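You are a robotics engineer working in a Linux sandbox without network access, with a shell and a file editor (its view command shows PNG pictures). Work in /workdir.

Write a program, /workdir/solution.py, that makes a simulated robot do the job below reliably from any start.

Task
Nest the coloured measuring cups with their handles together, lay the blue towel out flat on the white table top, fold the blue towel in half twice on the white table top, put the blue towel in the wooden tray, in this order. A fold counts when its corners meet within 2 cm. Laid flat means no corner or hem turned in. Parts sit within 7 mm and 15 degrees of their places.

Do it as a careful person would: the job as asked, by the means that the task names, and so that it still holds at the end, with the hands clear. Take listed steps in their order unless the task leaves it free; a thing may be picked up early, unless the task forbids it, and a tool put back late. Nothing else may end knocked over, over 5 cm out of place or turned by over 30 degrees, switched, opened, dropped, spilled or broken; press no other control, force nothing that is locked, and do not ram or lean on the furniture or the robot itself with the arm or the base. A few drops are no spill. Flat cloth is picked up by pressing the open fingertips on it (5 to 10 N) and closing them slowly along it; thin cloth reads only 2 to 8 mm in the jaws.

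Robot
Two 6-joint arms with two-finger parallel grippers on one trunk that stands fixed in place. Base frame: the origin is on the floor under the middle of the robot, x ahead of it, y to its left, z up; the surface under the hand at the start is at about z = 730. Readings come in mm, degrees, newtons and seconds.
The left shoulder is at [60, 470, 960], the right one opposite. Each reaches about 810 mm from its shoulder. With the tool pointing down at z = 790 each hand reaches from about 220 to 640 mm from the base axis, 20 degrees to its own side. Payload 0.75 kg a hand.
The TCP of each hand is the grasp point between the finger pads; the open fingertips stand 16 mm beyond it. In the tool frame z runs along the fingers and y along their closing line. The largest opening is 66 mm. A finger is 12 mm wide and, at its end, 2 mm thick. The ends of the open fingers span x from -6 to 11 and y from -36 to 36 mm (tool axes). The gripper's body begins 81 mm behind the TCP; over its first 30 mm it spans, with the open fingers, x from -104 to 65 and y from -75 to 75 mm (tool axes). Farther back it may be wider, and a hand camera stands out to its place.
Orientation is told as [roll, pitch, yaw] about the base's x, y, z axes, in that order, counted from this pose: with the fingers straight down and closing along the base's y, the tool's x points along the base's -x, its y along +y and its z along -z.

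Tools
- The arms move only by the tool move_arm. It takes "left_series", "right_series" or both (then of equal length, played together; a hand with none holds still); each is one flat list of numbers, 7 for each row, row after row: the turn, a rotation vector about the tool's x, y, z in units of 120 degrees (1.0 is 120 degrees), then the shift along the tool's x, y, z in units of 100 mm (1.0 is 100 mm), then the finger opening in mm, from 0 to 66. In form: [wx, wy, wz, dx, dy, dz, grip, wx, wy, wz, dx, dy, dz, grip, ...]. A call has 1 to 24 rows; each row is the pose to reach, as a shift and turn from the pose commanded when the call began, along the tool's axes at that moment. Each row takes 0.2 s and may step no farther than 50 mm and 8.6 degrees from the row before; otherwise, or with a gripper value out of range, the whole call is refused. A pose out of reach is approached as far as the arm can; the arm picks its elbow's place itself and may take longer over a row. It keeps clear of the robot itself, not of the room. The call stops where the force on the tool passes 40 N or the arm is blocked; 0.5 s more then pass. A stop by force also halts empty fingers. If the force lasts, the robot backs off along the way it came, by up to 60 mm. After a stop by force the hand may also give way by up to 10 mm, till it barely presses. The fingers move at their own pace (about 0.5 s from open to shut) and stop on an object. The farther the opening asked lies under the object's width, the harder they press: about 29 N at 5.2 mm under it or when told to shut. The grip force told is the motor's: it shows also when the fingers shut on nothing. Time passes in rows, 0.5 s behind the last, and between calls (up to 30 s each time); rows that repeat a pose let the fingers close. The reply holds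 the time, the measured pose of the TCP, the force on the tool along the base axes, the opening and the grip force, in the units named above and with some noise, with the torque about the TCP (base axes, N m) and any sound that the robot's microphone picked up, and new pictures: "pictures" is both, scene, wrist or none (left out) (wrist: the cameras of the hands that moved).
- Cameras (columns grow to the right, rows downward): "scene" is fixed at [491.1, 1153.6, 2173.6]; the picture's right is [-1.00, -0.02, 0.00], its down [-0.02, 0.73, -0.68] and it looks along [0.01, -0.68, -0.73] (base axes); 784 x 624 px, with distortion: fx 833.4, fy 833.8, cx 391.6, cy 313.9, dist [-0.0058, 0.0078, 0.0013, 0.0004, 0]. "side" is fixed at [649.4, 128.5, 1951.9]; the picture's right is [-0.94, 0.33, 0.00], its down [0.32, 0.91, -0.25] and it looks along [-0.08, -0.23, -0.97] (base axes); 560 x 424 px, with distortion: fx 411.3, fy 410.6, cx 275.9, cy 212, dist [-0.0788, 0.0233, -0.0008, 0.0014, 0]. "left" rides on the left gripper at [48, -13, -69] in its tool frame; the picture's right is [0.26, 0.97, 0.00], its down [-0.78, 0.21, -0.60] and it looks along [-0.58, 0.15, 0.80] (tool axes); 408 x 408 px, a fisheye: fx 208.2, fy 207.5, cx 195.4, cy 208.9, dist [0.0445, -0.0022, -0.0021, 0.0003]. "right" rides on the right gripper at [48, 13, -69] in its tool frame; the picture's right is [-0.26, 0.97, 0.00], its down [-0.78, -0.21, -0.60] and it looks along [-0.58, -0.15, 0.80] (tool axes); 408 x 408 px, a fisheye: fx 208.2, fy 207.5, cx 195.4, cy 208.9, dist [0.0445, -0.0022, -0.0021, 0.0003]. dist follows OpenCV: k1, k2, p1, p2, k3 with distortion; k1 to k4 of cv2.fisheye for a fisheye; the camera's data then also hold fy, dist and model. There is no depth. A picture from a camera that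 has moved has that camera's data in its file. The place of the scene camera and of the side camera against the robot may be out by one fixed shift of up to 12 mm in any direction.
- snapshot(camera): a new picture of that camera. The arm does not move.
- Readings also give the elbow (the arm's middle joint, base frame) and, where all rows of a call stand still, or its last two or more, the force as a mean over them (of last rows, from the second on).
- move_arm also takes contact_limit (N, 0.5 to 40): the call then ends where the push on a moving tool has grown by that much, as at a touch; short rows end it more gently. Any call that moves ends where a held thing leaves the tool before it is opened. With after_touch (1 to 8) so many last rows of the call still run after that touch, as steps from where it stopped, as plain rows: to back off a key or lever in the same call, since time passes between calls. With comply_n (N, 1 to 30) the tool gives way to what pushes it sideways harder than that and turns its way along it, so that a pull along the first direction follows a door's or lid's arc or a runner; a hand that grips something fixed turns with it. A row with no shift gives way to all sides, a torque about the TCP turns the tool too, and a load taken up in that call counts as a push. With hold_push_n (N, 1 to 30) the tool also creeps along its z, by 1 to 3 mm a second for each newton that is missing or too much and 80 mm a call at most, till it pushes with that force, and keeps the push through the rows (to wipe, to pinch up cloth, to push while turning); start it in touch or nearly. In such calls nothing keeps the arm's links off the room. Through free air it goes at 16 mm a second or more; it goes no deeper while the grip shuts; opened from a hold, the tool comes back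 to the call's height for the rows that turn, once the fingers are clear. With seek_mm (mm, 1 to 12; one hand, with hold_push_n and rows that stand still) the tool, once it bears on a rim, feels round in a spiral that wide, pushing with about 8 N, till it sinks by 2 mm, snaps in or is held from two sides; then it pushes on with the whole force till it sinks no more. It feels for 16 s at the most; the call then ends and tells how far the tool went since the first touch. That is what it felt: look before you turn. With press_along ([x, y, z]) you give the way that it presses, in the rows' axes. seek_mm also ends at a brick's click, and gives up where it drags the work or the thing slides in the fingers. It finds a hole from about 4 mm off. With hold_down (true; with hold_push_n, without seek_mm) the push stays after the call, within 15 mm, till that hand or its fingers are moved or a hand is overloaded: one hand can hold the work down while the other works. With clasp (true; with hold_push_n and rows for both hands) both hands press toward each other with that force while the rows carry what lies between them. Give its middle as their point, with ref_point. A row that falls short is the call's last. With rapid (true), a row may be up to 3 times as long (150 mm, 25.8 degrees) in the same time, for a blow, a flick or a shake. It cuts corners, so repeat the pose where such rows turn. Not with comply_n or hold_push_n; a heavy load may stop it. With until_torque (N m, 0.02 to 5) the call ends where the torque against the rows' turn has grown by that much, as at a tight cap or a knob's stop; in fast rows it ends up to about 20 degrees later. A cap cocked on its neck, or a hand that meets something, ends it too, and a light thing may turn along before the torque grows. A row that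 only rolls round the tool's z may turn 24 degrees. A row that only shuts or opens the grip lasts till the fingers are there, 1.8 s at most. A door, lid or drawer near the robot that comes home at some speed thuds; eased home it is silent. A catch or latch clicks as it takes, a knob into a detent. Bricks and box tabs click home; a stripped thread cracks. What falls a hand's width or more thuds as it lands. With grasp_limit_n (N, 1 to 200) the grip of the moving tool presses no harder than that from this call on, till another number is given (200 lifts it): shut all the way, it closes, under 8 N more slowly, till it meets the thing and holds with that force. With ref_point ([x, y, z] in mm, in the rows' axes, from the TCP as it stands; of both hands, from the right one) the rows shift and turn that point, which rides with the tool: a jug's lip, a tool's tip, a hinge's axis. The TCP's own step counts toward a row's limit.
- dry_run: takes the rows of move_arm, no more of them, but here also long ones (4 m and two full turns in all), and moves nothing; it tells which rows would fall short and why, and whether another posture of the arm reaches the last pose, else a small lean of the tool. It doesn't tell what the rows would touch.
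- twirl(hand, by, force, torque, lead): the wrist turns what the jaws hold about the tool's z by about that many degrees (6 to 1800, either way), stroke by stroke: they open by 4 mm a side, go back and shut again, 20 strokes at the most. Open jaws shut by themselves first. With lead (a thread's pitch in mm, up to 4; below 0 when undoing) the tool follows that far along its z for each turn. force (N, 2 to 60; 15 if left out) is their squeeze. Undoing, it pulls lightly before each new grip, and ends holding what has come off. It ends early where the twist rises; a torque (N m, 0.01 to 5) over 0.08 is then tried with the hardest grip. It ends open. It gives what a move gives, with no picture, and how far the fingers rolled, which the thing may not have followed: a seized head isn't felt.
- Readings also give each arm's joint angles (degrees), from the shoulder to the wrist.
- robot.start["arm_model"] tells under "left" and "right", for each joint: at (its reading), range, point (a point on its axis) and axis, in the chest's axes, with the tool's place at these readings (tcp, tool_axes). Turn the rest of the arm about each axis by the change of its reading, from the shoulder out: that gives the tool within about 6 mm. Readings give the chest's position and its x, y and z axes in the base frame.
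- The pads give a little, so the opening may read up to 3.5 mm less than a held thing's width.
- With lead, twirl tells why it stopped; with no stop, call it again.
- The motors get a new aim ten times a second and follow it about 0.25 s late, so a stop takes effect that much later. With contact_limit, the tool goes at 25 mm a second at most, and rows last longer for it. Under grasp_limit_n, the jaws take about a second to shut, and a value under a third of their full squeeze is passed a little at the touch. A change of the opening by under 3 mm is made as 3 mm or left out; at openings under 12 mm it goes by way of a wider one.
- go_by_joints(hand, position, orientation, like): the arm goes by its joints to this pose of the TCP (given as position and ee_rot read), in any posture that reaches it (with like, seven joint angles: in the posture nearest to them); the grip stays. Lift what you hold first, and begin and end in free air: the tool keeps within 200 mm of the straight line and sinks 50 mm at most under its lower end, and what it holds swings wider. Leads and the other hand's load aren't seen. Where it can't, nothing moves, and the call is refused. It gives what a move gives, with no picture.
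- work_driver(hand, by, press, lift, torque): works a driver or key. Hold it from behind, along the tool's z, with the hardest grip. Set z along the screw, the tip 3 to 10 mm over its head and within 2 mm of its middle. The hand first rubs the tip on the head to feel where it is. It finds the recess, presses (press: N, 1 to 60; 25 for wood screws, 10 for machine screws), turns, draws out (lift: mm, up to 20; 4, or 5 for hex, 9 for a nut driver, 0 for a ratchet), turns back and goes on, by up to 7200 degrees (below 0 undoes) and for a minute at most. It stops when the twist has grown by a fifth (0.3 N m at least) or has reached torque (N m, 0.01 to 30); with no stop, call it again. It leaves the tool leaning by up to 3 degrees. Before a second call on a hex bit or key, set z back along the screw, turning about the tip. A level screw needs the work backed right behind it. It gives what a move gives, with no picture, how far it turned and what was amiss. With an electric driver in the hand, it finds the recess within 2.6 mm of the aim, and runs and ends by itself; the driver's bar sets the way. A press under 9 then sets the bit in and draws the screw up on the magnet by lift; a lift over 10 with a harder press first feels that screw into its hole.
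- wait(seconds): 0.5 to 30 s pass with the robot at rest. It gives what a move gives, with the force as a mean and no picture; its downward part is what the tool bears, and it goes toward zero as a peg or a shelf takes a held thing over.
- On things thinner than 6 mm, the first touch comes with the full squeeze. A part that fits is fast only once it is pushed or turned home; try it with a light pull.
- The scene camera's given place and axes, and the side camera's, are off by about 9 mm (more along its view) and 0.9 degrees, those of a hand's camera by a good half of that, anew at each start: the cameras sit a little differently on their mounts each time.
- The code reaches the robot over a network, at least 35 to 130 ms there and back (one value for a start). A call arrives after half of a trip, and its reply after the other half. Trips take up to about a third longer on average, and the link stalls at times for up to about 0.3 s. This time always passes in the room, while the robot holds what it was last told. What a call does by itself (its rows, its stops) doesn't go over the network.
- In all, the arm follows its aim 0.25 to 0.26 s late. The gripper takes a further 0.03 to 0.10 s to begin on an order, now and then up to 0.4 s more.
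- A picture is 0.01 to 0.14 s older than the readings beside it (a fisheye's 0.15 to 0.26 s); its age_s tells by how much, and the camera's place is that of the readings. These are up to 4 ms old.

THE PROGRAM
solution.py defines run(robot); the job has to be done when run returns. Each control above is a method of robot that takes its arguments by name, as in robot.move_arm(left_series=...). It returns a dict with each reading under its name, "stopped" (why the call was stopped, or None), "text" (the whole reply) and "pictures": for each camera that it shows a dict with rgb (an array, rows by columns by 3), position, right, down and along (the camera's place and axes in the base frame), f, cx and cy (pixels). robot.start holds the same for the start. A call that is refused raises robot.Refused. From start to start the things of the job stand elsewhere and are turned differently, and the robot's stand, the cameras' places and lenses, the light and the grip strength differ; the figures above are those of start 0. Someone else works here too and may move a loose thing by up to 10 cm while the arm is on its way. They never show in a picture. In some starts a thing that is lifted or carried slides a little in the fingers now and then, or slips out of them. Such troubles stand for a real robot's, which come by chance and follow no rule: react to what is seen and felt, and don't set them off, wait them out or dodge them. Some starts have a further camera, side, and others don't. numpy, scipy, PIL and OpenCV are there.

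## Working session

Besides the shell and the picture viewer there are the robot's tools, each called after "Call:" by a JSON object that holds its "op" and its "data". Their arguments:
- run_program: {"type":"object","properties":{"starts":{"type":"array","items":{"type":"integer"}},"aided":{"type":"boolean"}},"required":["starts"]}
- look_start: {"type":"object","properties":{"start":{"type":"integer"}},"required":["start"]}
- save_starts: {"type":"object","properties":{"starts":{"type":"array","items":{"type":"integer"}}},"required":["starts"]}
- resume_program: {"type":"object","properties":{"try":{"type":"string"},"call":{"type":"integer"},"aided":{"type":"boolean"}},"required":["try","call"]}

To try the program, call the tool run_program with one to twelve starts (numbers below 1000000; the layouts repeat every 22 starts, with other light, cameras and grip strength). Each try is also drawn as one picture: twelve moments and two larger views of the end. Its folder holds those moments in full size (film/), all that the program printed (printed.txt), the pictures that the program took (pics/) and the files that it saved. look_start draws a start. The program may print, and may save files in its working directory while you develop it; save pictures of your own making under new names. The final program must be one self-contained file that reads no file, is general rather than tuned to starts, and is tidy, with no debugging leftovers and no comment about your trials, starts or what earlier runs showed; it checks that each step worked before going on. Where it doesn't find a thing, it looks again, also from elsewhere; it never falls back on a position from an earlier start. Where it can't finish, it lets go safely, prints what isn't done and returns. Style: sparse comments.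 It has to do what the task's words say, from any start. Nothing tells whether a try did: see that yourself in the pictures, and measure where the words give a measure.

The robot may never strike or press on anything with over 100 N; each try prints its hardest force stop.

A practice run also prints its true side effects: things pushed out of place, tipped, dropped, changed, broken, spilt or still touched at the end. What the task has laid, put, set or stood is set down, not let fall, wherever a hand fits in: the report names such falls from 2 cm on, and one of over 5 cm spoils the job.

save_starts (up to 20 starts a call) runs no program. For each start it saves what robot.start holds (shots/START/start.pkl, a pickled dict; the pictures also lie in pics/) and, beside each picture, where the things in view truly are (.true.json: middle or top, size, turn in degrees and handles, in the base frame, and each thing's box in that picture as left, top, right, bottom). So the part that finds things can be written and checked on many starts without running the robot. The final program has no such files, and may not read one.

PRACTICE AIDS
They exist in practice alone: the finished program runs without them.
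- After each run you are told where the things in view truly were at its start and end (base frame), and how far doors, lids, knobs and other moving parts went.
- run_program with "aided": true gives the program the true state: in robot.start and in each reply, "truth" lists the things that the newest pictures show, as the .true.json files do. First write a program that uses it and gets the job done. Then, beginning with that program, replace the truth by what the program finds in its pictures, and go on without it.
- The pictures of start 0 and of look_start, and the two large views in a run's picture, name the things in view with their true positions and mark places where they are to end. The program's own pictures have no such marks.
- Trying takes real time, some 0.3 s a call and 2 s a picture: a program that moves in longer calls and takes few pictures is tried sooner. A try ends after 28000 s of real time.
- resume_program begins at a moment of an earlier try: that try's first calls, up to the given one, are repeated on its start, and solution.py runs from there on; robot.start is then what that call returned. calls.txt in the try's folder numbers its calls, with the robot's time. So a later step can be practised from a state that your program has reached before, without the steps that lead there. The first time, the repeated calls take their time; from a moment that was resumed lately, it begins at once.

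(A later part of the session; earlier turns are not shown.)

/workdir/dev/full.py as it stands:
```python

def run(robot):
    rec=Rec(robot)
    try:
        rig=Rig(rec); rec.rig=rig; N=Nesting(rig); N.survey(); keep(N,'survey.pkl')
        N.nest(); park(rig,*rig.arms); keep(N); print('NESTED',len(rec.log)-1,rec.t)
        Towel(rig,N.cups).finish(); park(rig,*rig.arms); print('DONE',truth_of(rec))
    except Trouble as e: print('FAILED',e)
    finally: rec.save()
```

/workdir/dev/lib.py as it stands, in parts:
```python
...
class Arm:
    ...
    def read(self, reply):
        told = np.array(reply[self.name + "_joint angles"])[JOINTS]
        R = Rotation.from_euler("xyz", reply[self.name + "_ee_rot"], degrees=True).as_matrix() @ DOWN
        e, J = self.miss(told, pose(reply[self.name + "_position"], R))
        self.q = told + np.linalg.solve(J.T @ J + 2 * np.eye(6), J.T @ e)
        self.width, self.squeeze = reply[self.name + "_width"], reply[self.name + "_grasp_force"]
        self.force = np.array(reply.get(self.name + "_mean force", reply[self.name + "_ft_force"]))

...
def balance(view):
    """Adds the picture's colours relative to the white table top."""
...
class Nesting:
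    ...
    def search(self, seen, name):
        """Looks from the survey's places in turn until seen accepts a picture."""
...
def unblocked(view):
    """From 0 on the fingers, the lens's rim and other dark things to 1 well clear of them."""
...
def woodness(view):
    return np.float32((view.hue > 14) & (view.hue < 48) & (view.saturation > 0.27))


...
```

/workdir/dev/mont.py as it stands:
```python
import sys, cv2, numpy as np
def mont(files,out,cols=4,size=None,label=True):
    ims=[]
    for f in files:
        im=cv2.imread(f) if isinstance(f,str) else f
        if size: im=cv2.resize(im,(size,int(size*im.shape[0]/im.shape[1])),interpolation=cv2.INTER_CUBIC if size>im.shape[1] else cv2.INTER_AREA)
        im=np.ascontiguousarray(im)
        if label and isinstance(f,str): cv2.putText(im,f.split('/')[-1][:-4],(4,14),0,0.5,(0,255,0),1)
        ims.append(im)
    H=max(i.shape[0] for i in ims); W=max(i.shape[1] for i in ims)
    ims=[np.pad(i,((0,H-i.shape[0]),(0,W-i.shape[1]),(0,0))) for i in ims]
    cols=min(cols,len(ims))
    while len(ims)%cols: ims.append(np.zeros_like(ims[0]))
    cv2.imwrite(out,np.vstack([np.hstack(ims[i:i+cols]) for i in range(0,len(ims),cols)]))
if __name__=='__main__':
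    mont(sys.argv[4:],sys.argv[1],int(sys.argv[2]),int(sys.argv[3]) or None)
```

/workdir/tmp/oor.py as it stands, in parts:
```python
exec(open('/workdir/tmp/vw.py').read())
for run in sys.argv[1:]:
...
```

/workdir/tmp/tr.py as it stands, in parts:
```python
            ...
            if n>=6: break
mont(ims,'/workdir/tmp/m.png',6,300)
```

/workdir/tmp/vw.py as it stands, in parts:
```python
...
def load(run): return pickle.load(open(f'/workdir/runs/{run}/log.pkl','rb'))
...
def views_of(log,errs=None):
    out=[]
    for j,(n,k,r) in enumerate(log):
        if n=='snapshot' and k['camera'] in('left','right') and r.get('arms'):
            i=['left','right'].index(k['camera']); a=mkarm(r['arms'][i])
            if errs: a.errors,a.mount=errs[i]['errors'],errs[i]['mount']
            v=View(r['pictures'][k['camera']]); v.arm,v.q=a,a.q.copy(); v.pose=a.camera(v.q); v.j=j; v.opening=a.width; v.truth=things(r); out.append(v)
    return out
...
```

```bash
cd /workdir && sed -n '1,22p' runs/044_start16/printed.txt | cut -c1-110; cat > tmp/ty.py <<'E'
exec(open('/workdir/tmp/vw.py').read())
ims=[]
for run in sys.argv[1:]:
    log=load(run); j0=int(re.search(r'NESTED (\d+)',open(f'runs/{run}/printed.txt').read())[1]); v=balance(next(v for v in views_of(log) if v.j>j0))
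    ims+=[np.ascontiguousarray(v.rgb[...,::-1]),np.uint8(np.repeat((woodness(v)*unblocked(v))[...,None],3,2)*255)]
mont(ims,'tmp/m.png',6,300)
E
python3 tmp/ty.py 044_start{5,13,2,1,0,4}
```

```text
red left 22 [-0.3  1.4  1.2] [390. 230.]
  held 29 [5.1 1.1 1.4] [-0.3  1.  -4.5] 2.2
  placed [-1.7 -1.8  1.6] -0.4 []
orange right -12 [-0.2 -0.3  1.6] [254.  28.]
STOP stopped in row 15 (right hand): the arm was blocked; the com
move stopped: stopped in row 15 (right hand): the arm was blocked; the commanded pose is now the measured one
orange right -12 [-1.7 -1.1  0.2] [254.  28.]
STOP stopped in row 16 (right hand): the arm was blocked; the com
move stopped: stopped in row 16 (right hand): the arm was blocked; the commanded pose is now the measured one
orange right -12 [-0.  -0.1 -0.2] [254.  28.]
orange right -12 [-0.2 -0.1 -0. ] [254.  28.]
  held 0 [-0.  0. -0.] [-0.  0. -0.] 12.1
the orange cup is not in the hand
orange right -12 [-1.4 -1.7  0.1] [254.  28.]
  held 0 [-0. -0. -0.] [-0. -0.  0.] 13.2
the orange cup is not in the hand
orange right -12 [-1.6 -3.1 -0.2] [254.  28.]
the right hand cannot reach [ 567. -190.  826.]
orange right -12 [-0.5  0.2  0.8] [254.  28.]
  held 57 [-0.5 -0.7  1.1] [ 0.6 -0.4 -3.9] 2.2
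  placed [1.3 0.  2.8] -0.2 []
orange left 0 [ 0.6  1.4 -0.8] nest
```

View /workdir/tmp/m.png

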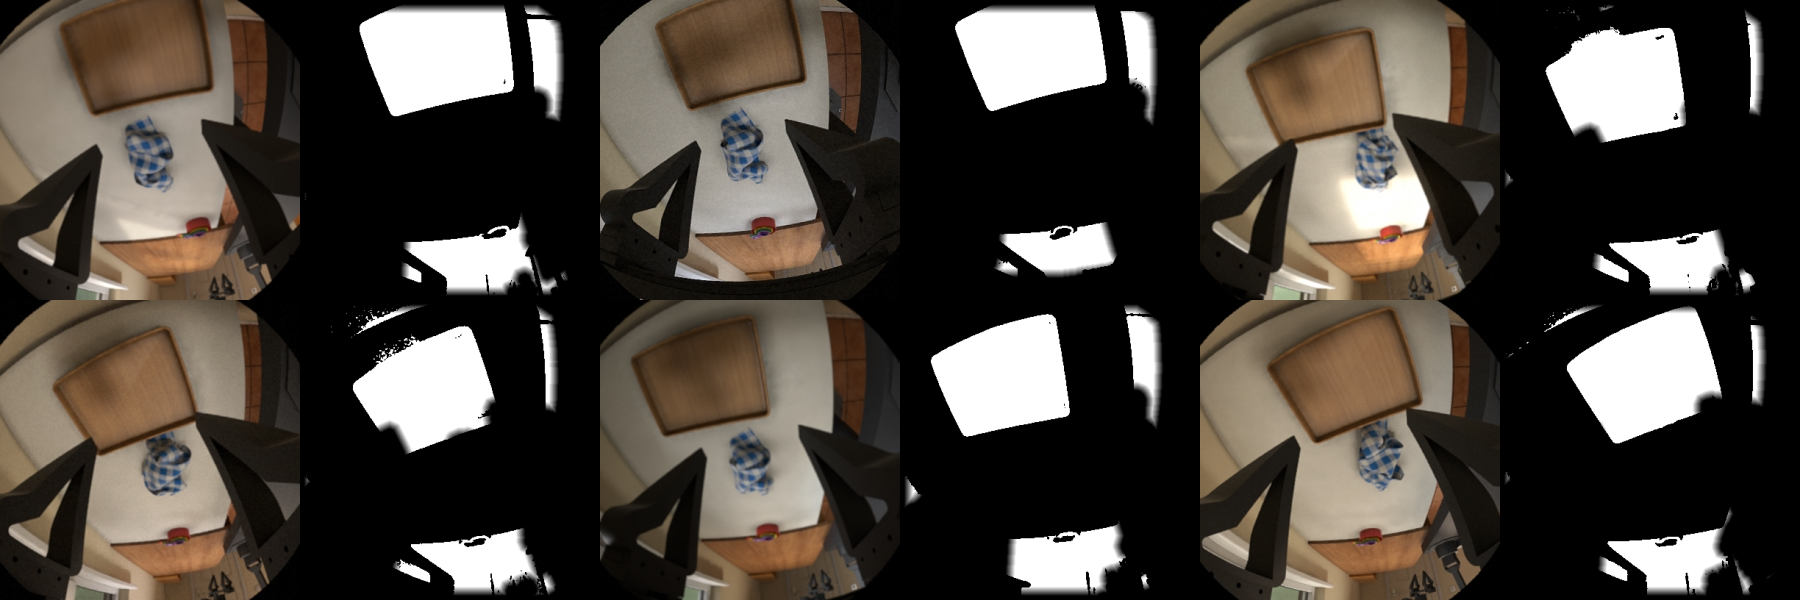

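```bash
cd /workdir; wc -l src/*.py dev/devlib.py dev/full.py; cat build.py; cat src/p1_geom.py src/p2_arm.py
```

```text
  151 src/p1_geom.py
  233 src/p2_arm.py
  308 src/p3_sight.py
  342 src/p4_cups.py
  184 src/p5_cloth.py
   93 src/p6_hands.py
  378 src/p7_towel.py
   76 dev/devlib.py
    9 dev/full.py
 1774 total
import sys,glob
parts=sorted(glob.glob('/workdir/src/p*.py'))
dev=len(sys.argv)>1
if dev: parts=[p for p in parts if 'p9' not in p or '+' in sys.argv]
src=''.join(open(p).read() for p in parts)
if dev: src+=open('/workdir/dev/devlib.py').read()+open(sys.argv[1]).read()
else: src=''.join(l for l in src.splitlines(True) if '# DEBUG' not in l)
open('/workdir/solution.py','w').write(src.rstrip()+'\n')
open('/workdir/dev/lib.py','w').write(''.join(open(p).read() for p in sorted(glob.glob('/workdir/src/p*.py'))))
"""Nest the measuring cups, spread the towel, fold it twice and put it in the tray.

Lengths are in mm, angles in degrees, poses are 4x4 matrices in the base frame.
"""
import math
import re

import cv2
import numpy as np
from scipy.ndimage import binary_fill_holes, maximum_filter1d
from scipy.spatial.transform import Rotation

TABLE = 730.0
UP = np.array([0.0, 0.0, 1.0])
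DOWN = np.diag([-1.0, 1.0, -1.0])
TIP = 14.5
OPEN = 66.0


class Trouble(Exception):
    """A step did not work out."""


# ---------------------------------------------------------------- geometry

def pose(p=(0, 0, 0), R=None):
    T = np.eye(4)
    T[:3, 3] = p
    if R is not None:
        T[:3, :3] = R
    return T


def turn(vector):
    return cv2.Rodrigues(np.radians(np.asarray(vector, float)))[0]


def turn_of(R):
    return Rotation.from_matrix(R).as_rotvec(degrees=True)


def nudge(x):
    return pose(x[:3], turn(x[3:]))


def inv(T):
    return pose(-T[:3, :3].T @ T[:3, 3], T[:3, :3].T)


def carry(T, points):
    return np.asarray(points, float) @ T[:3, :3].T + T[:3, 3]


def shifted(T, by):
    return pose(by) @ T


def blend(A, B, s):
    R = A[:3, :3] @ turn(s * turn_of(A[:3, :3].T @ B[:3, :3]))
    return pose(A[:3, 3] + s * (B[:3, 3] - A[:3, 3]), R)


def gap(A, B):
    return norm(A[:3, 3] - B[:3, 3]), norm(turn_of(A[:3, :3].T @ B[:3, :3]))


def norm(v):
    return np.linalg.norm(v, axis=-1)


def unit(v):
    v = np.asarray(v, float)
    return v / (norm(v)[..., None] + 1e-12)


def heading(angle):
    return np.array([math.cos(math.radians(angle)), math.sin(math.radians(angle)), 0.0])


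def bearing(v):
    return math.degrees(math.atan2(v[1], v[0]))


def wrap(angle):
    return (angle + 180) % 360 - 180


def at(xy, z):
    return np.array([xy[0], xy[1], z], float)


def hand_pose(p, yaw, lean=0.0, toward=None):
    """Fingers down, camera looking toward yaw; the fingertips lean toward the given bearing."""
    axis = heading((yaw if toward is None else toward) - 90)
    return pose(p, turn(axis * lean) @ turn(UP * yaw) @ DOWN)


def sample(image, uv):
    uv = np.asarray(uv, np.float32)
    return cv2.remap(image, uv[..., 0], uv[..., 1], cv2.INTER_LINEAR)


class View:
    """A picture with its lens and the pose of its camera."""

    def __init__(self, picture):
        self.rgb = np.asarray(picture["rgb"])
        axes = np.array([picture["right"], picture["down"], picture["along"]], float).T
        self.pose = pose(picture["position"], Rotation.from_matrix(axes).as_matrix())
        self.focal = np.array([picture["f"], picture.get("fy", picture["f"])])
        self.centre = np.array([picture["cx"], picture["cy"]])
        self.dist = np.array(picture.get("dist", [0] * 5), float)
        self.fisheye = picture.get("model") == "fisheye"

    def pixels(self, X):
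        """Pixels of points given in the camera's frame."""
        k = self.dist
        if self.fisheye:
            r = np.hypot(X[..., 0], X[..., 1]) + 1e-9
            t = np.minimum(np.arctan2(r, X[..., 2]), 1.6)
            t2 = t * t
            xy = X[..., :2] * (t * (1 + t2 * (k[0] + t2 * (k[1] + t2 * (k[2] + t2 * k[3])))) / r)[..., None]
        else:
            z = np.maximum(X[..., 2], 1e-3)
            x, y = X[..., 0] / z, X[..., 1] / z
            r2 = np.minimum(x * x + y * y, 1.5)
            g = 1 + r2 * (k[0] + r2 * (k[1] + r2 * k[4]))
            xy = np.stack([x * g + 2 * k[2] * x * y + k[3] * (r2 + 2 * x * x),
                           y * g + 2 * k[3] * x * y + k[2] * (r2 + 2 * y * y)], -1)
        return xy * self.focal + self.centre

    def project(self, points):
        return self.pixels(carry(inv(self.pose), points))

    def rays(self, uv):
        xy = (np.asarray(uv, float).reshape(-1, 2) - self.centre) / self.focal
        if self.fisheye:
            k, seen = self.dist, norm(xy) + 1e-9
            t = seen
            for _ in range(8):
                t = seen / (1 + t**2 * (k[0] + t**2 * (k[1] + t**2 * (k[2] + t**2 * k[3]))))
            d = np.c_[xy * (np.sin(t) / seen)[:, None], np.cos(t)]
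        else:
            xy = cv2.undistortPoints(xy[:, None], np.eye(3), self.dist)[:, 0]
            d = unit(np.c_[xy, np.ones(len(xy))])
        return d @ self.pose[:3, :3].T

    def on_plane(self, uv, z):
        d, eye = self.rays(uv), self.pose[:3, 3]
        return eye + d * ((z - eye[2]) / np.minimum(d[:, 2], -1e-3))[:, None]


# ---------------------------------------------------------------- arms

JOINTS = [0, 1, 3, 4, 5, 6]
STIFFNESS = np.array([3700.0, 3700.0, 4500.0, 2000.0, 2000.0, 1000.0])  # N mm per degree


class Arm:
    """Kinematics of one arm. errors holds those of its joint readings, camera mount and base, six each."""

    def __init__(self, name, start):
        model, chest = start["arm_model"][name], np.array(start["chest position"], float).round()
        self.name = name
        self.zero = np.array(model["at"])[JOINTS]
        self.points = np.array(model["point"])[JOINTS] + chest
        self.axes = unit(np.array(model["axis"])[JOINTS])
        self.limits = np.array(model["range"])[JOINTS]
        self.home = pose(model["tcp"] + chest, Rotation.from_matrix(np.array(model["tool_axes"]).T).as_matrix())
        self.shoulder = self.points[1]
        self.errors = np.zeros(18)
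        self.blur = 0.0
        self.read(start)
        self.mount = inv(self.forward(self.q)) @ View(start["pictures"][name]).pose
        self.goal = self.q.copy()
        self.aim = None
        self.way = np.zeros(6)
        self.grip = OPEN

    def forward(self, q, jacobian=False):
        R, t, axes, points = np.eye(3), np.zeros(3), [], []
        for axis, point, angle in zip(self.axes, self.points, q - self.zero):
            axes.append(R @ axis)
            points.append(R @ point + t)
            R = R @ turn(axis * angle)
            t = points[-1] - R @ point
        T = pose(t, R) @ self.home
        if not jacobian:
            return T
        axes = np.array(axes)
        return T, np.vstack([np.radians(np.cross(axes, T[:3, 3] - points).T), axes.T])

    def miss(self, q, target):
        T, J = self.forward(q, True)
        return np.r_[target[:3, 3] - T[:3, 3], turn_of(target[:3, :3] @ T[:3, :3].T)], J

    def solve(self, target, q=None):
        """Joint readings at which the tool truly has this pose; None if out of reach."""
        q = (self.goal if q is None else q) + self.errors[:6]
        target = inv(self.base(self.errors)) @ target
        for _ in range(40):
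            e, J = self.miss(q, target)
            if np.abs(e).max() < 0.01:
                q = q - self.errors[:6]
                return q if self.room(q) > 0 else None
            step = np.linalg.solve(J.T @ J + 1e-3 * np.eye(6), J.T @ e)
            q = q + step * min(1, 15 / np.abs(step).max())
        return None

    def seed(self, target):
        """Joint angles near those of a usual posture for this pose."""
        azimuth = bearing(target[:3, 3] - self.shoulder)
        roll = wrap(bearing(-target[:3, 0]) - azimuth)
        side = np.sign(self.axes[0, 2])
        return np.array([side * azimuth, 30, 80, 0, 70, -side * roll])

    def room(self, q):
        """Least distance to a joint's limit or to the stretched elbow."""
        spare = np.minimum(q - self.limits[:, 0], self.limits[:, 1] - q) - 1
        return min(spare.min(), q[2] + self.errors[2] - 24)

    def read(self, reply):
        told = np.array(reply[self.name + "_joint angles"])[JOINTS]
        R = Rotation.from_euler("xyz", reply[self.name + "_ee_rot"], degrees=True).as_matrix() @ DOWN
        e, J = self.miss(told, pose(reply[self.name + "_position"], R))
        self.q = told + np.linalg.solve(J.T @ J + 2 * np.eye(6), J.T @ e)
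        self.width, self.squeeze = reply[self.name + "_width"], reply[self.name + "_grasp_force"]
        self.force = np.array(reply.get(self.name + "_mean force", reply[self.name + "_ft_force"]))

    def base(self, errors):
        return pose(self.shoulder) @ nudge(errors[12:]) @ pose(-self.shoulder)

    def tool(self, q=None):
        return self.base(self.errors) @ self.forward((self.q if q is None else q) + self.errors[:6])

    def wanted(self):
        return self.tool(self.goal)

    def holds(self):
        return self.grip == 0 and self.width > 0.8

    def camera(self, q, errors=None):
        errors = self.errors if errors is None else errors
        return self.base(errors) @ self.forward(q + errors[:6]) @ self.mount @ nudge(errors[6:12])

    def lag(self, q, way):
        """How far each joint stays off its aim when it moves the given way (-1 to 1)."""
        T = self.forward(q)
        reach = norm((T[:3, 3] - 200 * T[:3, 2] - self.shoulder)[:2])
        rising = np.array([-0.15, 0.35, -0.1, -0.13, -0.25, -0.2])
        falling = np.array([0.15, 0.0052 * reach, 0.85, 0.13, 0.25, 0.2])
        return (rising + falling) / 2 + way * (rising - falling) / 2

    def aims(self, goals, push=0.0):
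        """Joint aims that make the soft joints follow these goals, pressing down with push newtons."""
        aims = []
        for q in goals:
            step = q - self.goal
            self.way = np.where(np.abs(step) > 0.02, np.sign(step), self.way)
            self.goal = q
            torque = -push * np.degrees(self.forward(q, True)[1][2])
            aims.append(q - self.lag(q, self.way) + torque / STIFFNESS)
        return aims


class Rig:
    """Moves the arms in the true frame and takes their pictures."""

    def __init__(self, robot):
        self.robot = robot
        self.left, self.right = self.arms = [Arm(name, robot.start) for name in ("left", "right")]
        self.stopped = None

    def note(self, reply):
        for arm in self.arms:
            arm.read(reply)
        self.stopped = reply["stopped"] or ("out of reach" if "out of reach" in reply["text"] else None)

    def command(self, arm, aim):
        """Goes by the joints; unlike rows, this does not depend on what was commanded before."""
        T = arm.forward(aim)
        angles = Rotation.from_matrix(T[:3, :3] @ DOWN).as_euler("xyz", degrees=True)
        try:
            self.note(self.robot.go_by_joints(hand=arm.name, position=T[:3, 3].tolist(), orientation=angles.tolist(),
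                                              like=np.insert(aim, 2, 0).tolist()))
        except self.robot.Refused as refusal:
            self.stopped = str(refusal)
        arm.aim = arm.q.copy() if self.stopped else aim

    def jump(self, arm, q):
        self.command(arm, arm.aims([q])[0])
        self.check_stop([arm])

    def check_stop(self, arms):
        """After a stop the arms are told to stay where they are."""
        reason = self.stopped
        if reason:
            for arm in arms:
                arm.goal, arm.way = arm.q.copy(), np.zeros(6)
                self.command(arm, arm.aims([arm.goal])[0])
            raise Trouble(f"move stopped: {reason}")

    def send(self, aims, grips=None, landed=False):
        """Plays joint aims, given per arm as lists of equal length, with an opening for each.

        Cloth that buckles between fingers on the table counts as lost now and then; landed plays on through that.
        """
        arms, rows = list(aims), []
        last = {arm: arm.aim for arm in arms}
        for k in range(len(aims[arms[0]])):
            steps = [gap(arm.forward(last[arm]), arm.forward(aims[arm][k])) for arm in arms]
            parts = max(1, *(math.ceil(max(d / 46, a / 8)) for d, a in steps))
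            for s in np.arange(1, parts + 1) / parts:
                rows.append({arm: (last[arm] + s * (aims[arm][k] - last[arm]),
                                   grips[arm][k] if grips and arm in grips else arm.grip) for arm in arms})
            last = {arm: aims[arm][k] for arm in arms}
        while rows:
            series, played = {}, 24
            for arm in arms:
                origin, numbers = inv(arm.forward(arm.aim)), []
                for row in rows[:played]:
                    arm.aim, arm.grip = row[arm]
                    T = origin @ arm.forward(arm.aim)
                    numbers += [*turn_of(T[:3, :3]) / 120, *T[:3, 3] / 100, arm.grip]
                series[arm.name + "_series"] = [float(x) for x in numbers]
            self.note(self.robot.move_arm(**series))
            lost = landed and re.search(r"row (\d+).*left the tool", self.stopped or "")
            if lost:
                played = int(lost[1])
                for arm in arms:
                    self.command(arm, rows[played - 1][arm][0])
            else:
                self.check_stop(arms)
            rows = rows[played:]

    def follow(self, paths, step=35.0, swing=7.0):
        """Takes each arm along straight lines through its list of poses, all arms in step."""
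        goals = {arm: [arm.goal] for arm in paths}
        last = {arm: arm.wanted() for arm in paths}
        for targets in zip(*paths.values()):
            targets = dict(zip(paths, targets))
            gaps = [gap(last[arm], T) for arm, T in targets.items()]
            count = max(1, *(math.ceil(max(d / step, a / swing)) for d, a in gaps))
            for arm, T in targets.items():
                for s in np.arange(1, count + 1) / count:
                    q = arm.solve(blend(last[arm], T, s), goals[arm][-1])
                    if q is None:
                        raise Trouble(f"the {arm.name} hand cannot reach {T[:3, 3].round()}")
                    goals[arm].append(q)
            last = targets
        self.send({arm: arm.aims(qs[1:]) for arm, qs in goals.items()})

    def move(self, arm, *targets, **pace):
        self.follow({arm: targets}, **pace)

    def travel(self, goals):
        """Takes each arm to its joint angles along a straight line in joint space."""
        count = 1
        for arm, q in goals.items():
            poses = [arm.forward(arm.goal + s * (q - arm.goal)) for s in np.linspace(0, 1, 9)]
            d, a = np.max([gap(A, B) for A, B in zip(poses, poses[1:])], 0) * 8
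            count = max(count, math.ceil(d / 42), math.ceil(a / 7.5))
        shares = np.arange(1, count + 1) / count
        self.send({arm: arm.aims([arm.goal + s * (q - arm.goal) for s in shares]) for arm, q in goals.items()})

    def lower(self, arm, target, heights, step=4.0):
        """Descends to these heights over target, each stage making up for the sideways error of the last."""
        offset = np.zeros(3)
        for height in heights:
            self.move(arm, shifted(target, UP * height + offset), step=step)
            offset[:2] -= (0.7 * (arm.tool() - target)[:2, 3]).clip(-2, 2)

    def fingers(self, arms, opening, step=OPEN):
        rows = max(1, int(min(abs(arm.grip - opening) for arm in arms) / step))
        grips = {arm: np.linspace(arm.grip, opening, rows + 1)[1:] for arm in arms}
        self.send({arm: [arm.aim] * rows for arm in arms}, grips)

    def look(self, *arms):
        """Pictures from the hands at rest, with their cameras' true poses."""
        self.note(self.robot.wait(seconds=0.5))
        views = [View(self.robot.snapshot(camera=arm.name)["pictures"][arm.name]) for arm in arms]
        for view, arm in zip(views, arms):
            view.arm, view.q, view.opening, view.pose = arm, arm.q.copy(), arm.width, arm.camera(arm.q)
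        return [balance(view) for view in views]
```

```bash
cd /workdir; cat src/p4_cups.py; cat dev/devlib.py dev/full.py
```

```text
# ---------------------------------------------------------------- nesting the cups

PARK = {"left": ((300, 330, 1000), -30), "right": ((300, -330, 1000), 30)}
SURVEY = {"left": [((270, 290, 900), -35, 8), ((400, 260, 930), -60, 0), ((520, 240, 930), -140, -8),
                   ((420, 130, 960), 0, -12), ((460, 80, 905), 70, 0), ((340, 40, 920), 15, 18)],
          "right": [((270, -250, 930), 55, 15), ((450, -100, 925), 125, 0), ((470, 20, 935), 60, 25),
                    ((380, -40, 960), 50, -5), ((280, 10, 905), 0, 0), ((370, -10, 905), 150, 10)]}
BITE = 10.0
PAD = 2.5
AJAR = 22.0
FLOOR = 4.0
DROP = 10.0


def reach_for(arm, target):
    return arm.solve(target, arm.seed(target))


def go(rig, arm, target):
    q = arm.solve(target)
    if q is None or np.abs(q - arm.goal).max() > 60:
        q = reach_for(arm, target)
    if q is None:
        raise Trouble(f"the {arm.name} hand cannot reach {target[:3, 3].round()}")
    rig.travel({arm: q})


def park(rig, *arms):
    rig.travel({arm: reach_for(arm, hand_pose(*PARK[arm.name])) for arm in arms})


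def strain(arm, T):
    """Distance from the shoulder to the wrist."""
    return norm(T[..., :3, 3] - 200 * T[..., :3, 2] - arm.shoulder)


class Pinch:
    """A way to hold a cup by its wall: where on the rim, with the cup on which side, and how much the hand leans."""

    def __init__(self, cup, azimuth, side, lean):
        self.lean = lean
        self.handle_hidden = abs(side * (azimuth - 180) + 70)
        wall = heading(azimuth) * (cup.radius - WALL / 2) + UP * (cup.height - BITE)
        self.hand = hand_pose(wall, azimuth + 90 * side, lean) @ pose((-PAD, 0, -TIP))
        self.outer_finger = heading(azimuth) * (cup.radius + 10)
        back, inward = -heading(azimuth + 90 * side), -heading(azimuth)
        self.peek = back * 5 + inward * cup.radius / 2 + UP * 100
        self.aside = back * 15 + inward * (cup.radius + 42) + UP * 80

    def over(self, T):
        return T @ shifted(self.hand, self.peek)

    def beside(self, T):
        return T @ shifted(self.hand, self.aside)


class Nesting:
    def __init__(self, rig):
        self.rig = rig
        self.cups = [Cup(*kind) for kind in CUP_KINDS]
        self.bare = self.site = self.moving = self.astray = None
        self.settled = False
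        self.pinches = {}
        for cup in self.cups:
            pinches = [Pinch(cup, azimuth, side, lean) for azimuth in range(60, 301, 15) for side in (-1, 1)
                       for lean in (0, 12, -12, 22, 30, 37, 43)]
            still = np.eye(4)
            self.pinches[cup] = pinches, np.array([[p.over(still), p.hand, p.beside(still), p.hand] for p in pinches])

    def survey(self):
        rig, views = self.rig, []
        for arm in rig.arms:
            rig.jump(arm, reach_for(arm, hand_pose(*PARK[arm.name])))
        for arm in rig.arms[::-1]:
            for place in SURVEY[arm.name]:
                go(rig, arm, hand_pose(*place))
                views += rig.look(arm)
            park(rig, arm)
            seat_camera(arm, views[-len(SURVEY[arm.name]):])
        calibrate(rig, self.cups, views)
        self.bare = bare_table(views)
        for cup in self.cups:
            if cup.pose is not None:
                self.stamp(self.bare, cup, 1, 14)

    @staticmethod
    def stamp(image, cup, value, margin=0):
        for point, radius in zip(*cup.footprint()):
            cell = ((point - GRID[0, 0])[:2] / CELL).round().astype(int)
            cv2.circle(image, tuple(cell.tolist()), round((radius + margin) / CELL), value, -1)

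    def room_around(self, points, without):
        """Distance of the points from all cups but the given ones, and from the place kept for the nest."""
        taken = [cup.footprint() for cup in self.cups if cup not in without and cup.pose is not None]
        if self.site is not None and self.cups[0] not in without:
            taken.append(self.cups[0].footprint(self.site))
        centres, radii = map(np.concatenate, zip(*taken))
        return (norm((np.asarray(points)[..., None, :] - centres)[..., :2]) - radii).min(-1)

    def plan(self, arm, cup, source, target, nesting):
        """The easiest pinch with which the arm can take the cup from source to target, and its cost."""
        pinches, stations = self.pinches[cup]
        stations = np.concatenate([source @ stations[:, :2], target @ stations[:, 2:]], 1)
        strains = strain(arm, stations).max(1)
        fingers = np.array([pinch.outer_finger for pinch in pinches])
        room = self.room_around(carry(source, fingers), [cup])
        if not nesting:
            room = np.minimum(room, self.room_around(carry(target, fingers), [cup]))
        costs = np.array([(abs(pinch.lean) + 0.07 * pinch.handle_hidden) * (1 if nesting else 0.3) for pinch in pinches])
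        costs += 0.2 * (strains - 555).clip(0) + (25 - room).clip(0) + 0.002 * strains
        for k in [k for k in costs.argsort() if strains[k] < 587 and room[k] > 10][:25]:
            qs = [reach_for(arm, T) for T in stations[k]]
            if all(q is not None and arm.room(q) > 2 and q[4] > 12 for q in qs):
                return costs[k], arm, pinches[k]
        return math.inf, arm, None

    def best_plan(self, cup, source, target, nesting):
        return min((self.plan(arm, cup, source, target, nesting) for arm in self.rig.arms), key=lambda plan: plan[0])

    def seat(self, cup):
        """Where the cup belongs in the next larger one."""
        outer = self.cups[self.cups.index(cup) - 1]
        twist = wrap(yaw_of(self.cups[0].pose) - yaw_of(outer.pose))
        return outer.pose @ pose(UP * FLOOR, turn(UP * twist))

    def way_station(self, cup, goal, nesting):
        """A free place for the cup from which it is easy to take on to goal, and the cost of going by it."""
        free = cv2.distanceTransform(self.bare, cv2.DIST_L2, 5) * CELL
        spots = GRID[::7, ::7][free[::7, ::7] > cup.radius + 10]
        spots = spots[self.room_around(spots, [cup]) > cup.radius + 12]
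        reaches = np.array([norm((spots - arm.shoulder)[:, :2]) for arm in self.rig.arms])
        far = norm((cup.pose[:3, 3] - self.rig.left.shoulder)[:2]) > 700
        order = reaches[0].clip(500) + far * reaches[1].clip(620) + 0.05 * norm(spots - cup.pose[:3, 3])
        best = math.inf, None
        for count, spot in enumerate(spots[order.argsort()[:60]]):
            for yaw in range(0, 360, 45):
                T = standing(*spot[:2], yaw)
                points, radii = cup.footprint(T)
                if (self.room_around(points, [cup]) - radii).min() > 12 and on_grid(free, points).min() > 6:
                    cost = self.best_plan(cup, cup.pose, T, False)[0]
                    if cost < best[0]:
                        cost += self.best_plan(cup, T, goal, nesting)[0]
                        best = (cost, T) if cost < best[0] else best
            if best[0] < 12 + count:
                break
        return best

    def in_the_way(self, site):
        """The cups that stand where the largest one would."""
        points, radii = self.cups[0].footprint(site)
        return [cup for cup in self.cups[1:] if (norm((points[:, None] - cup.footprint()[0])[..., :2])
                                                 - radii[:, None] - cup.footprint()[1]).min() < 12]

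    def choose_site(self):
        """A place for the nest by the table's left edge, out of the towel's way."""
        red, left = self.cups[0], self.rig.left
        free = cv2.distanceTransform(self.bare, cv2.DIST_L2, 5) * CELL
        spots = GRID[::5, ::5][free[::5, ::5] > red.radius + 12]
        spots = spots[norm((spots - left.shoulder)[:, :2]) < 550]
        sites = [standing(*spot[:2], yaw) for spot in spots[spots[:, 1] > spots[:, 1].max() - 40]
                 for yaw in range(0, 181, 30)]
        sites.sort(key=lambda site: 20 * len(self.in_the_way(site)) - site[1, 3] - 0.3 * site[0, 3])
        for site in sites[:150]:
            parked = [(cup, cup.pose) for cup in self.in_the_way(site)]
            for cup, _ in parked:
                cup.pose = None
            cost = self.plan(left, red, red.pose, site, False)[0]
            for cup, T in parked:
                cup.pose = T
            if cost < math.inf:
                return site
        return None

    def stack(self):
        return [cup for cup in self.cups if cup.nested or cup is self.cups[0]]

    def see_nest(self, view):
        """Updates the poses of the nested cups; tells whether the innermost was seen."""
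        *outer, top = self.stack()
        before = top.pose
        if not top.locate(view):
            return False
        moved = gap(before, top.pose)[0] > 10
        for cup in outer:
            cup.pose = top.pose @ inv(before) @ cup.pose if moved else cup.pose
            cup.track(view, cup.pose)
        return True

    def search(self, seen, name):
        """Looks from the survey's places in turn until seen accepts a picture."""
        rig = self.rig
        for arm in rig.arms:
            arm.grip = OPEN
            park(rig, *rig.arms)
            for place in SURVEY[arm.name]:
                go(rig, arm, hand_pose(*place))
                if seen(rig.look(arm)[0]):
                    return
        raise Trouble(f"the {name} is not to be seen")

    def pick(self, arm, cup, pinch):
        """Takes the cup by its wall and lifts it."""
        rig = self.rig
        arm.grip = AJAR
        grasp = cup.pose @ pinch.hand
        rig.move(arm, shifted(grasp, UP * 45), shifted(grasp, UP * 25))
        self.moving = arm, cup, grasp
        rig.lower(arm, grasp, [14, -0.5], step=7)
        if (arm.tool() - grasp)[2, 3] > 5:
            raise Trouble(f"the fingers did not get round the {cup.name} cup's wall")
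        rig.fingers([arm], 0, 7)
        if not arm.holds() or arm.width > 6:
            raise Trouble(f"missed the {cup.name} cup")
        rig.move(arm, shifted(grasp, UP * 15), shifted(grasp, UP * 75), step=20)

    def in_hand(self, arm, cup, view, held):
        """The cup's pose in the tool's frame."""
        T, agree = cup.fit(view, arm.tool() @ held, [2, 2, 2, 2, 2, 4], (16, 8, 4, 2.5, 2.5))
        d = inv(arm.tool()) @ T  # DEBUG
        print('  held', agree, d[:3, 3] - held[:3, 3], turn_of(d[:3, :3] @ held[:3, :3].T), arm.width)  # DEBUG
        if agree < 12 or not arm.holds():
            raise Trouble(f"the {cup.name} cup is not in the hand")
        return inv(arm.tool()) @ T

    def set_down(self, arm, cup, pinch, target):
        rig = self.rig
        go(rig, arm, pinch.beside(target))
        hand = target @ inv(self.in_hand(arm, cup, rig.look(arm)[0], inv(pinch.hand)))
        rig.move(arm, shifted(hand, UP * 70), shifted(hand, UP * 20), step=20)
        rig.lower(arm, hand, [8, 0.5])
        cup.pose, cup.shifted = target, True

    def insert(self, arm, cup, pinch):
        """Lowers the held cup into the innermost one and moves both onto the axis of the largest."""
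        rig, red, outer = self.rig, self.cups[0], self.stack()[-1]
        go(rig, arm, pinch.beside(self.seat(cup)))
        view = rig.look(arm)[0]
        held = self.in_hand(arm, cup, view, inv(pinch.hand))
        before = outer.pose
        if not self.see_nest(view):
            self.astray = outer
            raise Trouble("the nest is not in its place")
        print('  outer', outer.pose[:3, 3] - before[:3, 3], outer.pose[:3, 3] - red.pose[:3, 3], round(yaw_of(outer.pose)))  # DEBUG
        target = self.seat(cup)
        hand, rim = target @ inv(held), outer.height - FLOOR
        rig.move(arm, shifted(hand, UP * (rim + 30)), shifted(hand, UP * (rim + 18)), step=20)
        rig.lower(arm, hand, [rim + 8, rim + 5, rim + 2, rim - 10])
        print('  in', arm.tool()[:3, 3] - hand[:3, 3] - UP * (rim - 10), arm.force)  # DEBUG
        if (arm.tool() - hand)[2, 3] > rim - 5:
            raise Trouble(f"the {cup.name} cup caught on the rim")
        aside = at((red.pose - target)[:2, 3].clip(-7, 7), 0)
        rig.move(arm, shifted(arm.wanted(), UP * (DROP + 16 - rim)), shifted(arm.wanted(), UP * (DROP + 10 - rim) + aside), step=6)
        print('  down', arm.tool()[:3, 3] - hand[:3, 3] - UP * DROP - aside, arm.force)  # DEBUG
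        cup.pose, cup.nested, cup.foot = shifted(target, aside), True, outer.foot + FLOOR

    def release(self, arm):
        rig = self.rig
        self.moving = None
        rig.fingers([arm], 14)
        rig.move(arm, shifted(arm.wanted(), UP * 25), step=10)
        arm.grip = OPEN

    def transfer(self, cup, target=None):
        """Takes the cup to target, or into the nest. Tells whether it did; it does not if the cup has moved."""
        rig = self.rig
        _, arm, pinch = self.best_plan(cup, cup.pose, self.seat(cup) if target is None else target, target is None)
        if pinch is None:
            raise Trouble(f"there is no way to take the {cup.name} cup")
        other = rig.left if arm is rig.right else rig.right
        if gap(other.wanted(), hand_pose(*PARK[other.name]))[0] > 5:
            park(rig, other)
        arm.grip = OPEN
        go(rig, arm, pinch.over(cup.pose))
        before = cup.pose
        if not cup.locate(rig.look(arm)[0]):
            self.astray = cup
            raise Trouble(f"the {cup.name} cup is not in its place")
        print(cup.name, arm.name, pinch.lean, cup.pose[:3, 3] - before[:3, 3], 'nest' if target is None else target[:2, 3])  # DEBUG
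        if max(gap(before, cup.pose)) > 10:
            return False
        self.pick(arm, cup, pinch)
        if target is None:
            self.insert(arm, cup, pinch)
        else:
            self.set_down(arm, cup, pinch, target)
        self.release(arm)
        rig.move(arm, pinch.over(cup.pose))
        view = rig.look(arm)[0]
        before = cup.pose  # DEBUG
        if not (self.see_nest(view) if cup.nested else cup.locate(view)):
            self.astray = cup
            raise Trouble(f"the {cup.name} cup is not where it was put")
        print('  placed', cup.pose[:3, 3] - before[:3, 3], round(wrap(yaw_of(cup.pose) - yaw_of(before)), 1), [round(norm((c.pose - self.cups[0].pose)[:2, 3]), 1) for c in self.stack()[1:]])  # DEBUG
        return True

    def advance(self):
        """Takes the next step."""
        red = self.cups[0]
        lost = self.astray or next((cup for cup in self.cups if cup.pose is None), None)
        if lost:
            self.astray = None
            self.search(self.see_nest if lost in self.stack()[1:] else lambda view: lost.locate(view, 1000), lost.name + " cup")
        elif not self.settled:
            self.site = self.choose_site() if self.site is None else self.site
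            blocking = [] if self.site is None else self.in_the_way(self.site)
            if blocking:
                self.transfer(blocking[0], self.way_station(blocking[0], self.site, True)[1])
            elif self.site is None or self.transfer(red, self.site):
                self.settled, self.site = True, None
        else:
            cup = self.cups[len(self.stack())]
            direct = self.best_plan(cup, cup.pose, self.seat(cup), True)[0]
            limit = 60 if cup.shifted else 18
            cost, station = self.way_station(cup, self.seat(cup), True) if direct > limit else (math.inf, None)
            self.transfer(cup, station if cost < direct + 3 else None)

    def let_go(self):
        """Puts back a cup that is still in the hand, and lifts the hands clear."""
        rig = self.rig
        if self.moving:
            arm, cup, grasp = self.moving
            if arm.holds() and gap(arm.wanted(), grasp)[0] > 12:
                rig.move(arm, shifted(arm.wanted(), UP * max(0, (grasp - arm.wanted())[2, 3] + 95)), step=20)
                go(rig, arm, shifted(grasp, UP * 95))
                rig.move(arm, shifted(grasp, UP * 20), step=20)
                rig.lower(arm, grasp, [8, 1])
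            self.release(arm)
        for arm in rig.arms:
            if arm.wanted()[2, 3] < TABLE + 130:
                rig.move(arm, shifted(arm.wanted(), UP * 60))

    def nest(self):
        for _ in range(40):
            if len(self.stack()) == len(self.cups) and not self.astray:
                return
            try:
                self.advance()
            except Trouble as trouble:
                print(trouble)
                self.let_go()
        raise Trouble("the cups are not nested")

import pickle, time, copy
np.set_printoptions(precision=1, suppress=True, linewidth=200)
class Rec:
    def __init__(s, robot):
        s.rig=None; s.base=0; s.robot=robot; s.start=robot.start; s.Refused=robot.Refused; s.log=[('start',{},robot.start)]; s.last=robot.start; s.t=robot.start.get('t',0)
    def __getattr__(s,name):
        f=getattr(s.robot,name)
        def g(**kw):
            t0=time.time(); r=f(**kw); r['wall']=time.time()-t0; r['arms']=copy.deepcopy([a.__dict__ for a in s.rig.arms]) if s.rig else None; s.log.append((name,kw,r)); s.last=r; s.t=r.get('t',s.t); r.get('stopped') and print('STOP',r['stopped'][:60]); return r
        return g
    def save(s): print('wall',round(sum(r.get('wall',0) for _,_,r in s.log[1:])),'pics',round(sum(r.get('wall',0) for n,_,r in s.log[1:] if n=='snapshot')),'sim',round(s.t-s.start['t'])); pickle.dump(s.log,open('log.pkl','wb'))
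def towel_truth(rec,cam='side'):
    r=rec.snapshot(camera=cam)
    for o in r.get('truth',[]) if isinstance(r.get('truth'),list) else r.get('truth',{}).get('things',[]):
        if 'towel' in o['name']: return o
def things(r):
    t=r.get('truth',[]); return t['things'] if isinstance(t,dict) else t
def true_cups(truth):
    out={}
    D=[120,90,82,70,61,52,39]
    for o in truth:
        if 'measure' in o['name']:
            i=int(np.argmin([abs(o['size'][1]-d) for d in D])); a=math.radians(o['yaw'])
            out[i]=np.array([o['centre'][0]-25*math.cos(a),o['centre'][1]-25*math.sin(a),o['yaw'],*o['foot_top_z'],o['tilt']])
    return out
def keep(obj,name='state.pkl'):
    rig=obj.rig; rb=rig.robot; rig.robot=None
    d=dict(arms=[a.__dict__ for a in rig.arms],cups=[{k:v for k,v in c.__dict__.items() if k not in('pinches','stations')} for c in obj.cups],bare=obj.bare)
    pickle.dump(d,open(name,'wb')); rig.robot=rb
def restore(rec,path):
    d=pickle.load(open(path,'rb'))
    rig=Rig.__new__(Rig); rig.robot=rec; rig.stopped=None; rig.arms=[]
    for a in d['arms']:
        arm=Arm.__new__(Arm); arm.__dict__.update(a); rig.arms.append(arm)
    rig.left,rig.right=rig.arms; rec.rig=rig
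    return rig,d
def gauge(run):
    d=pickle.load(open(f'/workdir/runs/{run}/survey.pkl','rb')); s=int(run.split('start')[1])%22
    import json,glob
    tr={}
    for f in glob.glob(f'/workdir/shots/{s}/pics/*.true.json'):
        t=json.load(open(f)); tr.update(true_cups(t['things'] if isinstance(t,dict) else t))
    ks=[k for k in tr if d['cups'][k]['pose'] is not None]
    A=np.array([tr[k][:2] for k in ks]); B=np.array([d['cups'][k]['pose'][:2,3] for k in ks])
    a,b=A-A.mean(0),B-B.mean(0); th=math.atan2((a[:,0]*b[:,1]-a[:,1]*b[:,0]).sum(),(a*b).sum())
    G=pose((0,0,0),turn(UP*math.degrees(th))); G[:2,3]=B.mean(0)-G[:2,:2]@A.mean(0)
    return G
def tw(rec,G,label='',cam='side'):
    o=towel_truth(rec,cam)
    if o is None: print(label,'towel not in view'); return None
    c=carry(G,o['own_corners']); print(label,'call',len(rec.log)-1+rec.base,c.round().astype(int).tolist(),'open',o['lies_open'],'top',o['top_z'],{k:v for k,v in o.items() if k not in('name','centre','corners','top_z','own_corners','lies_open','box')} or ''); return c
def resume(rec,run,call):
    """call: number in calls.txt of that run"""
    log=pickle.load(open(f'/workdir/runs/{run}/log.pkl','rb'))
    total=int(open(f'/workdir/runs/{run}/calls.txt').read().strip().split('\n')[-1].split()[0]); i=call-(total-(len(log)-1)); assert i>0
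    rig=Rig.__new__(Rig); rig.robot=rec; rig.stopped=None; rig.arms=[]
    for a in log[i][2]['arms']:
        arm=Arm.__new__(Arm); arm.__dict__.update(a); rig.arms.append(arm)
    rig.left,rig.right=rig.arms; rec.rig=rig; rec.base=call
    if 'left_width' in log[i][2]: rig.note(log[i][2])
    return rig
def report(rig): print('   ',*[f'{a.name} {tip_of(a.tool())} err {a.tool()[:3,3]-a.wanted()[:3,3]} w {a.width} g {a.squeeze} f {a.force};' for a in rig.arms])
def shots(rig,*names):
    rig.note(rig.robot.wait(seconds=0.5))
    for n in names: rig.robot.snapshot(camera=n)
def meets(c): print('   meet 0-3',(c[0]-c[3]).round(),'1-2',(c[1]-c[2]).round(),'0-1',(c[0]-c[1]).round(),'3-2',(c[3]-c[2]).round())
def spread4(c): return round(max(norm(a-b) for a in c for b in c))
def truth_of(rec):
    for n,k,r in rec.log[::-1]:
        for o in things(r):
            if 'towel' in o['name']:
                c=np.array(o['own_corners']); d=lambda i,j:round(norm(c[i]-c[j]))
                return f"open {o['lies_open']} top {o['top_z']} sides {d(0,1),d(1,2),d(2,3),d(3,0)} diag {d(0,2),d(1,3)} {c.astype(int).tolist()}"
        if n=='snapshot': break
    return ''

def run(robot):
    rec=Rec(robot)
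    try:
        rig=Rig(rec); rec.rig=rig; N=Nesting(rig); N.survey(); keep(N,'survey.pkl')
        N.nest(); park(rig,*rig.arms); keep(N); print('NESTED',len(rec.log)-1,rec.t)
        Towel(rig,N.cups).finish(); park(rig,*rig.arms); print('DONE',truth_of(rec))
    except Trouble as e: print('FAILED',e)
    finally: rec.save()
```

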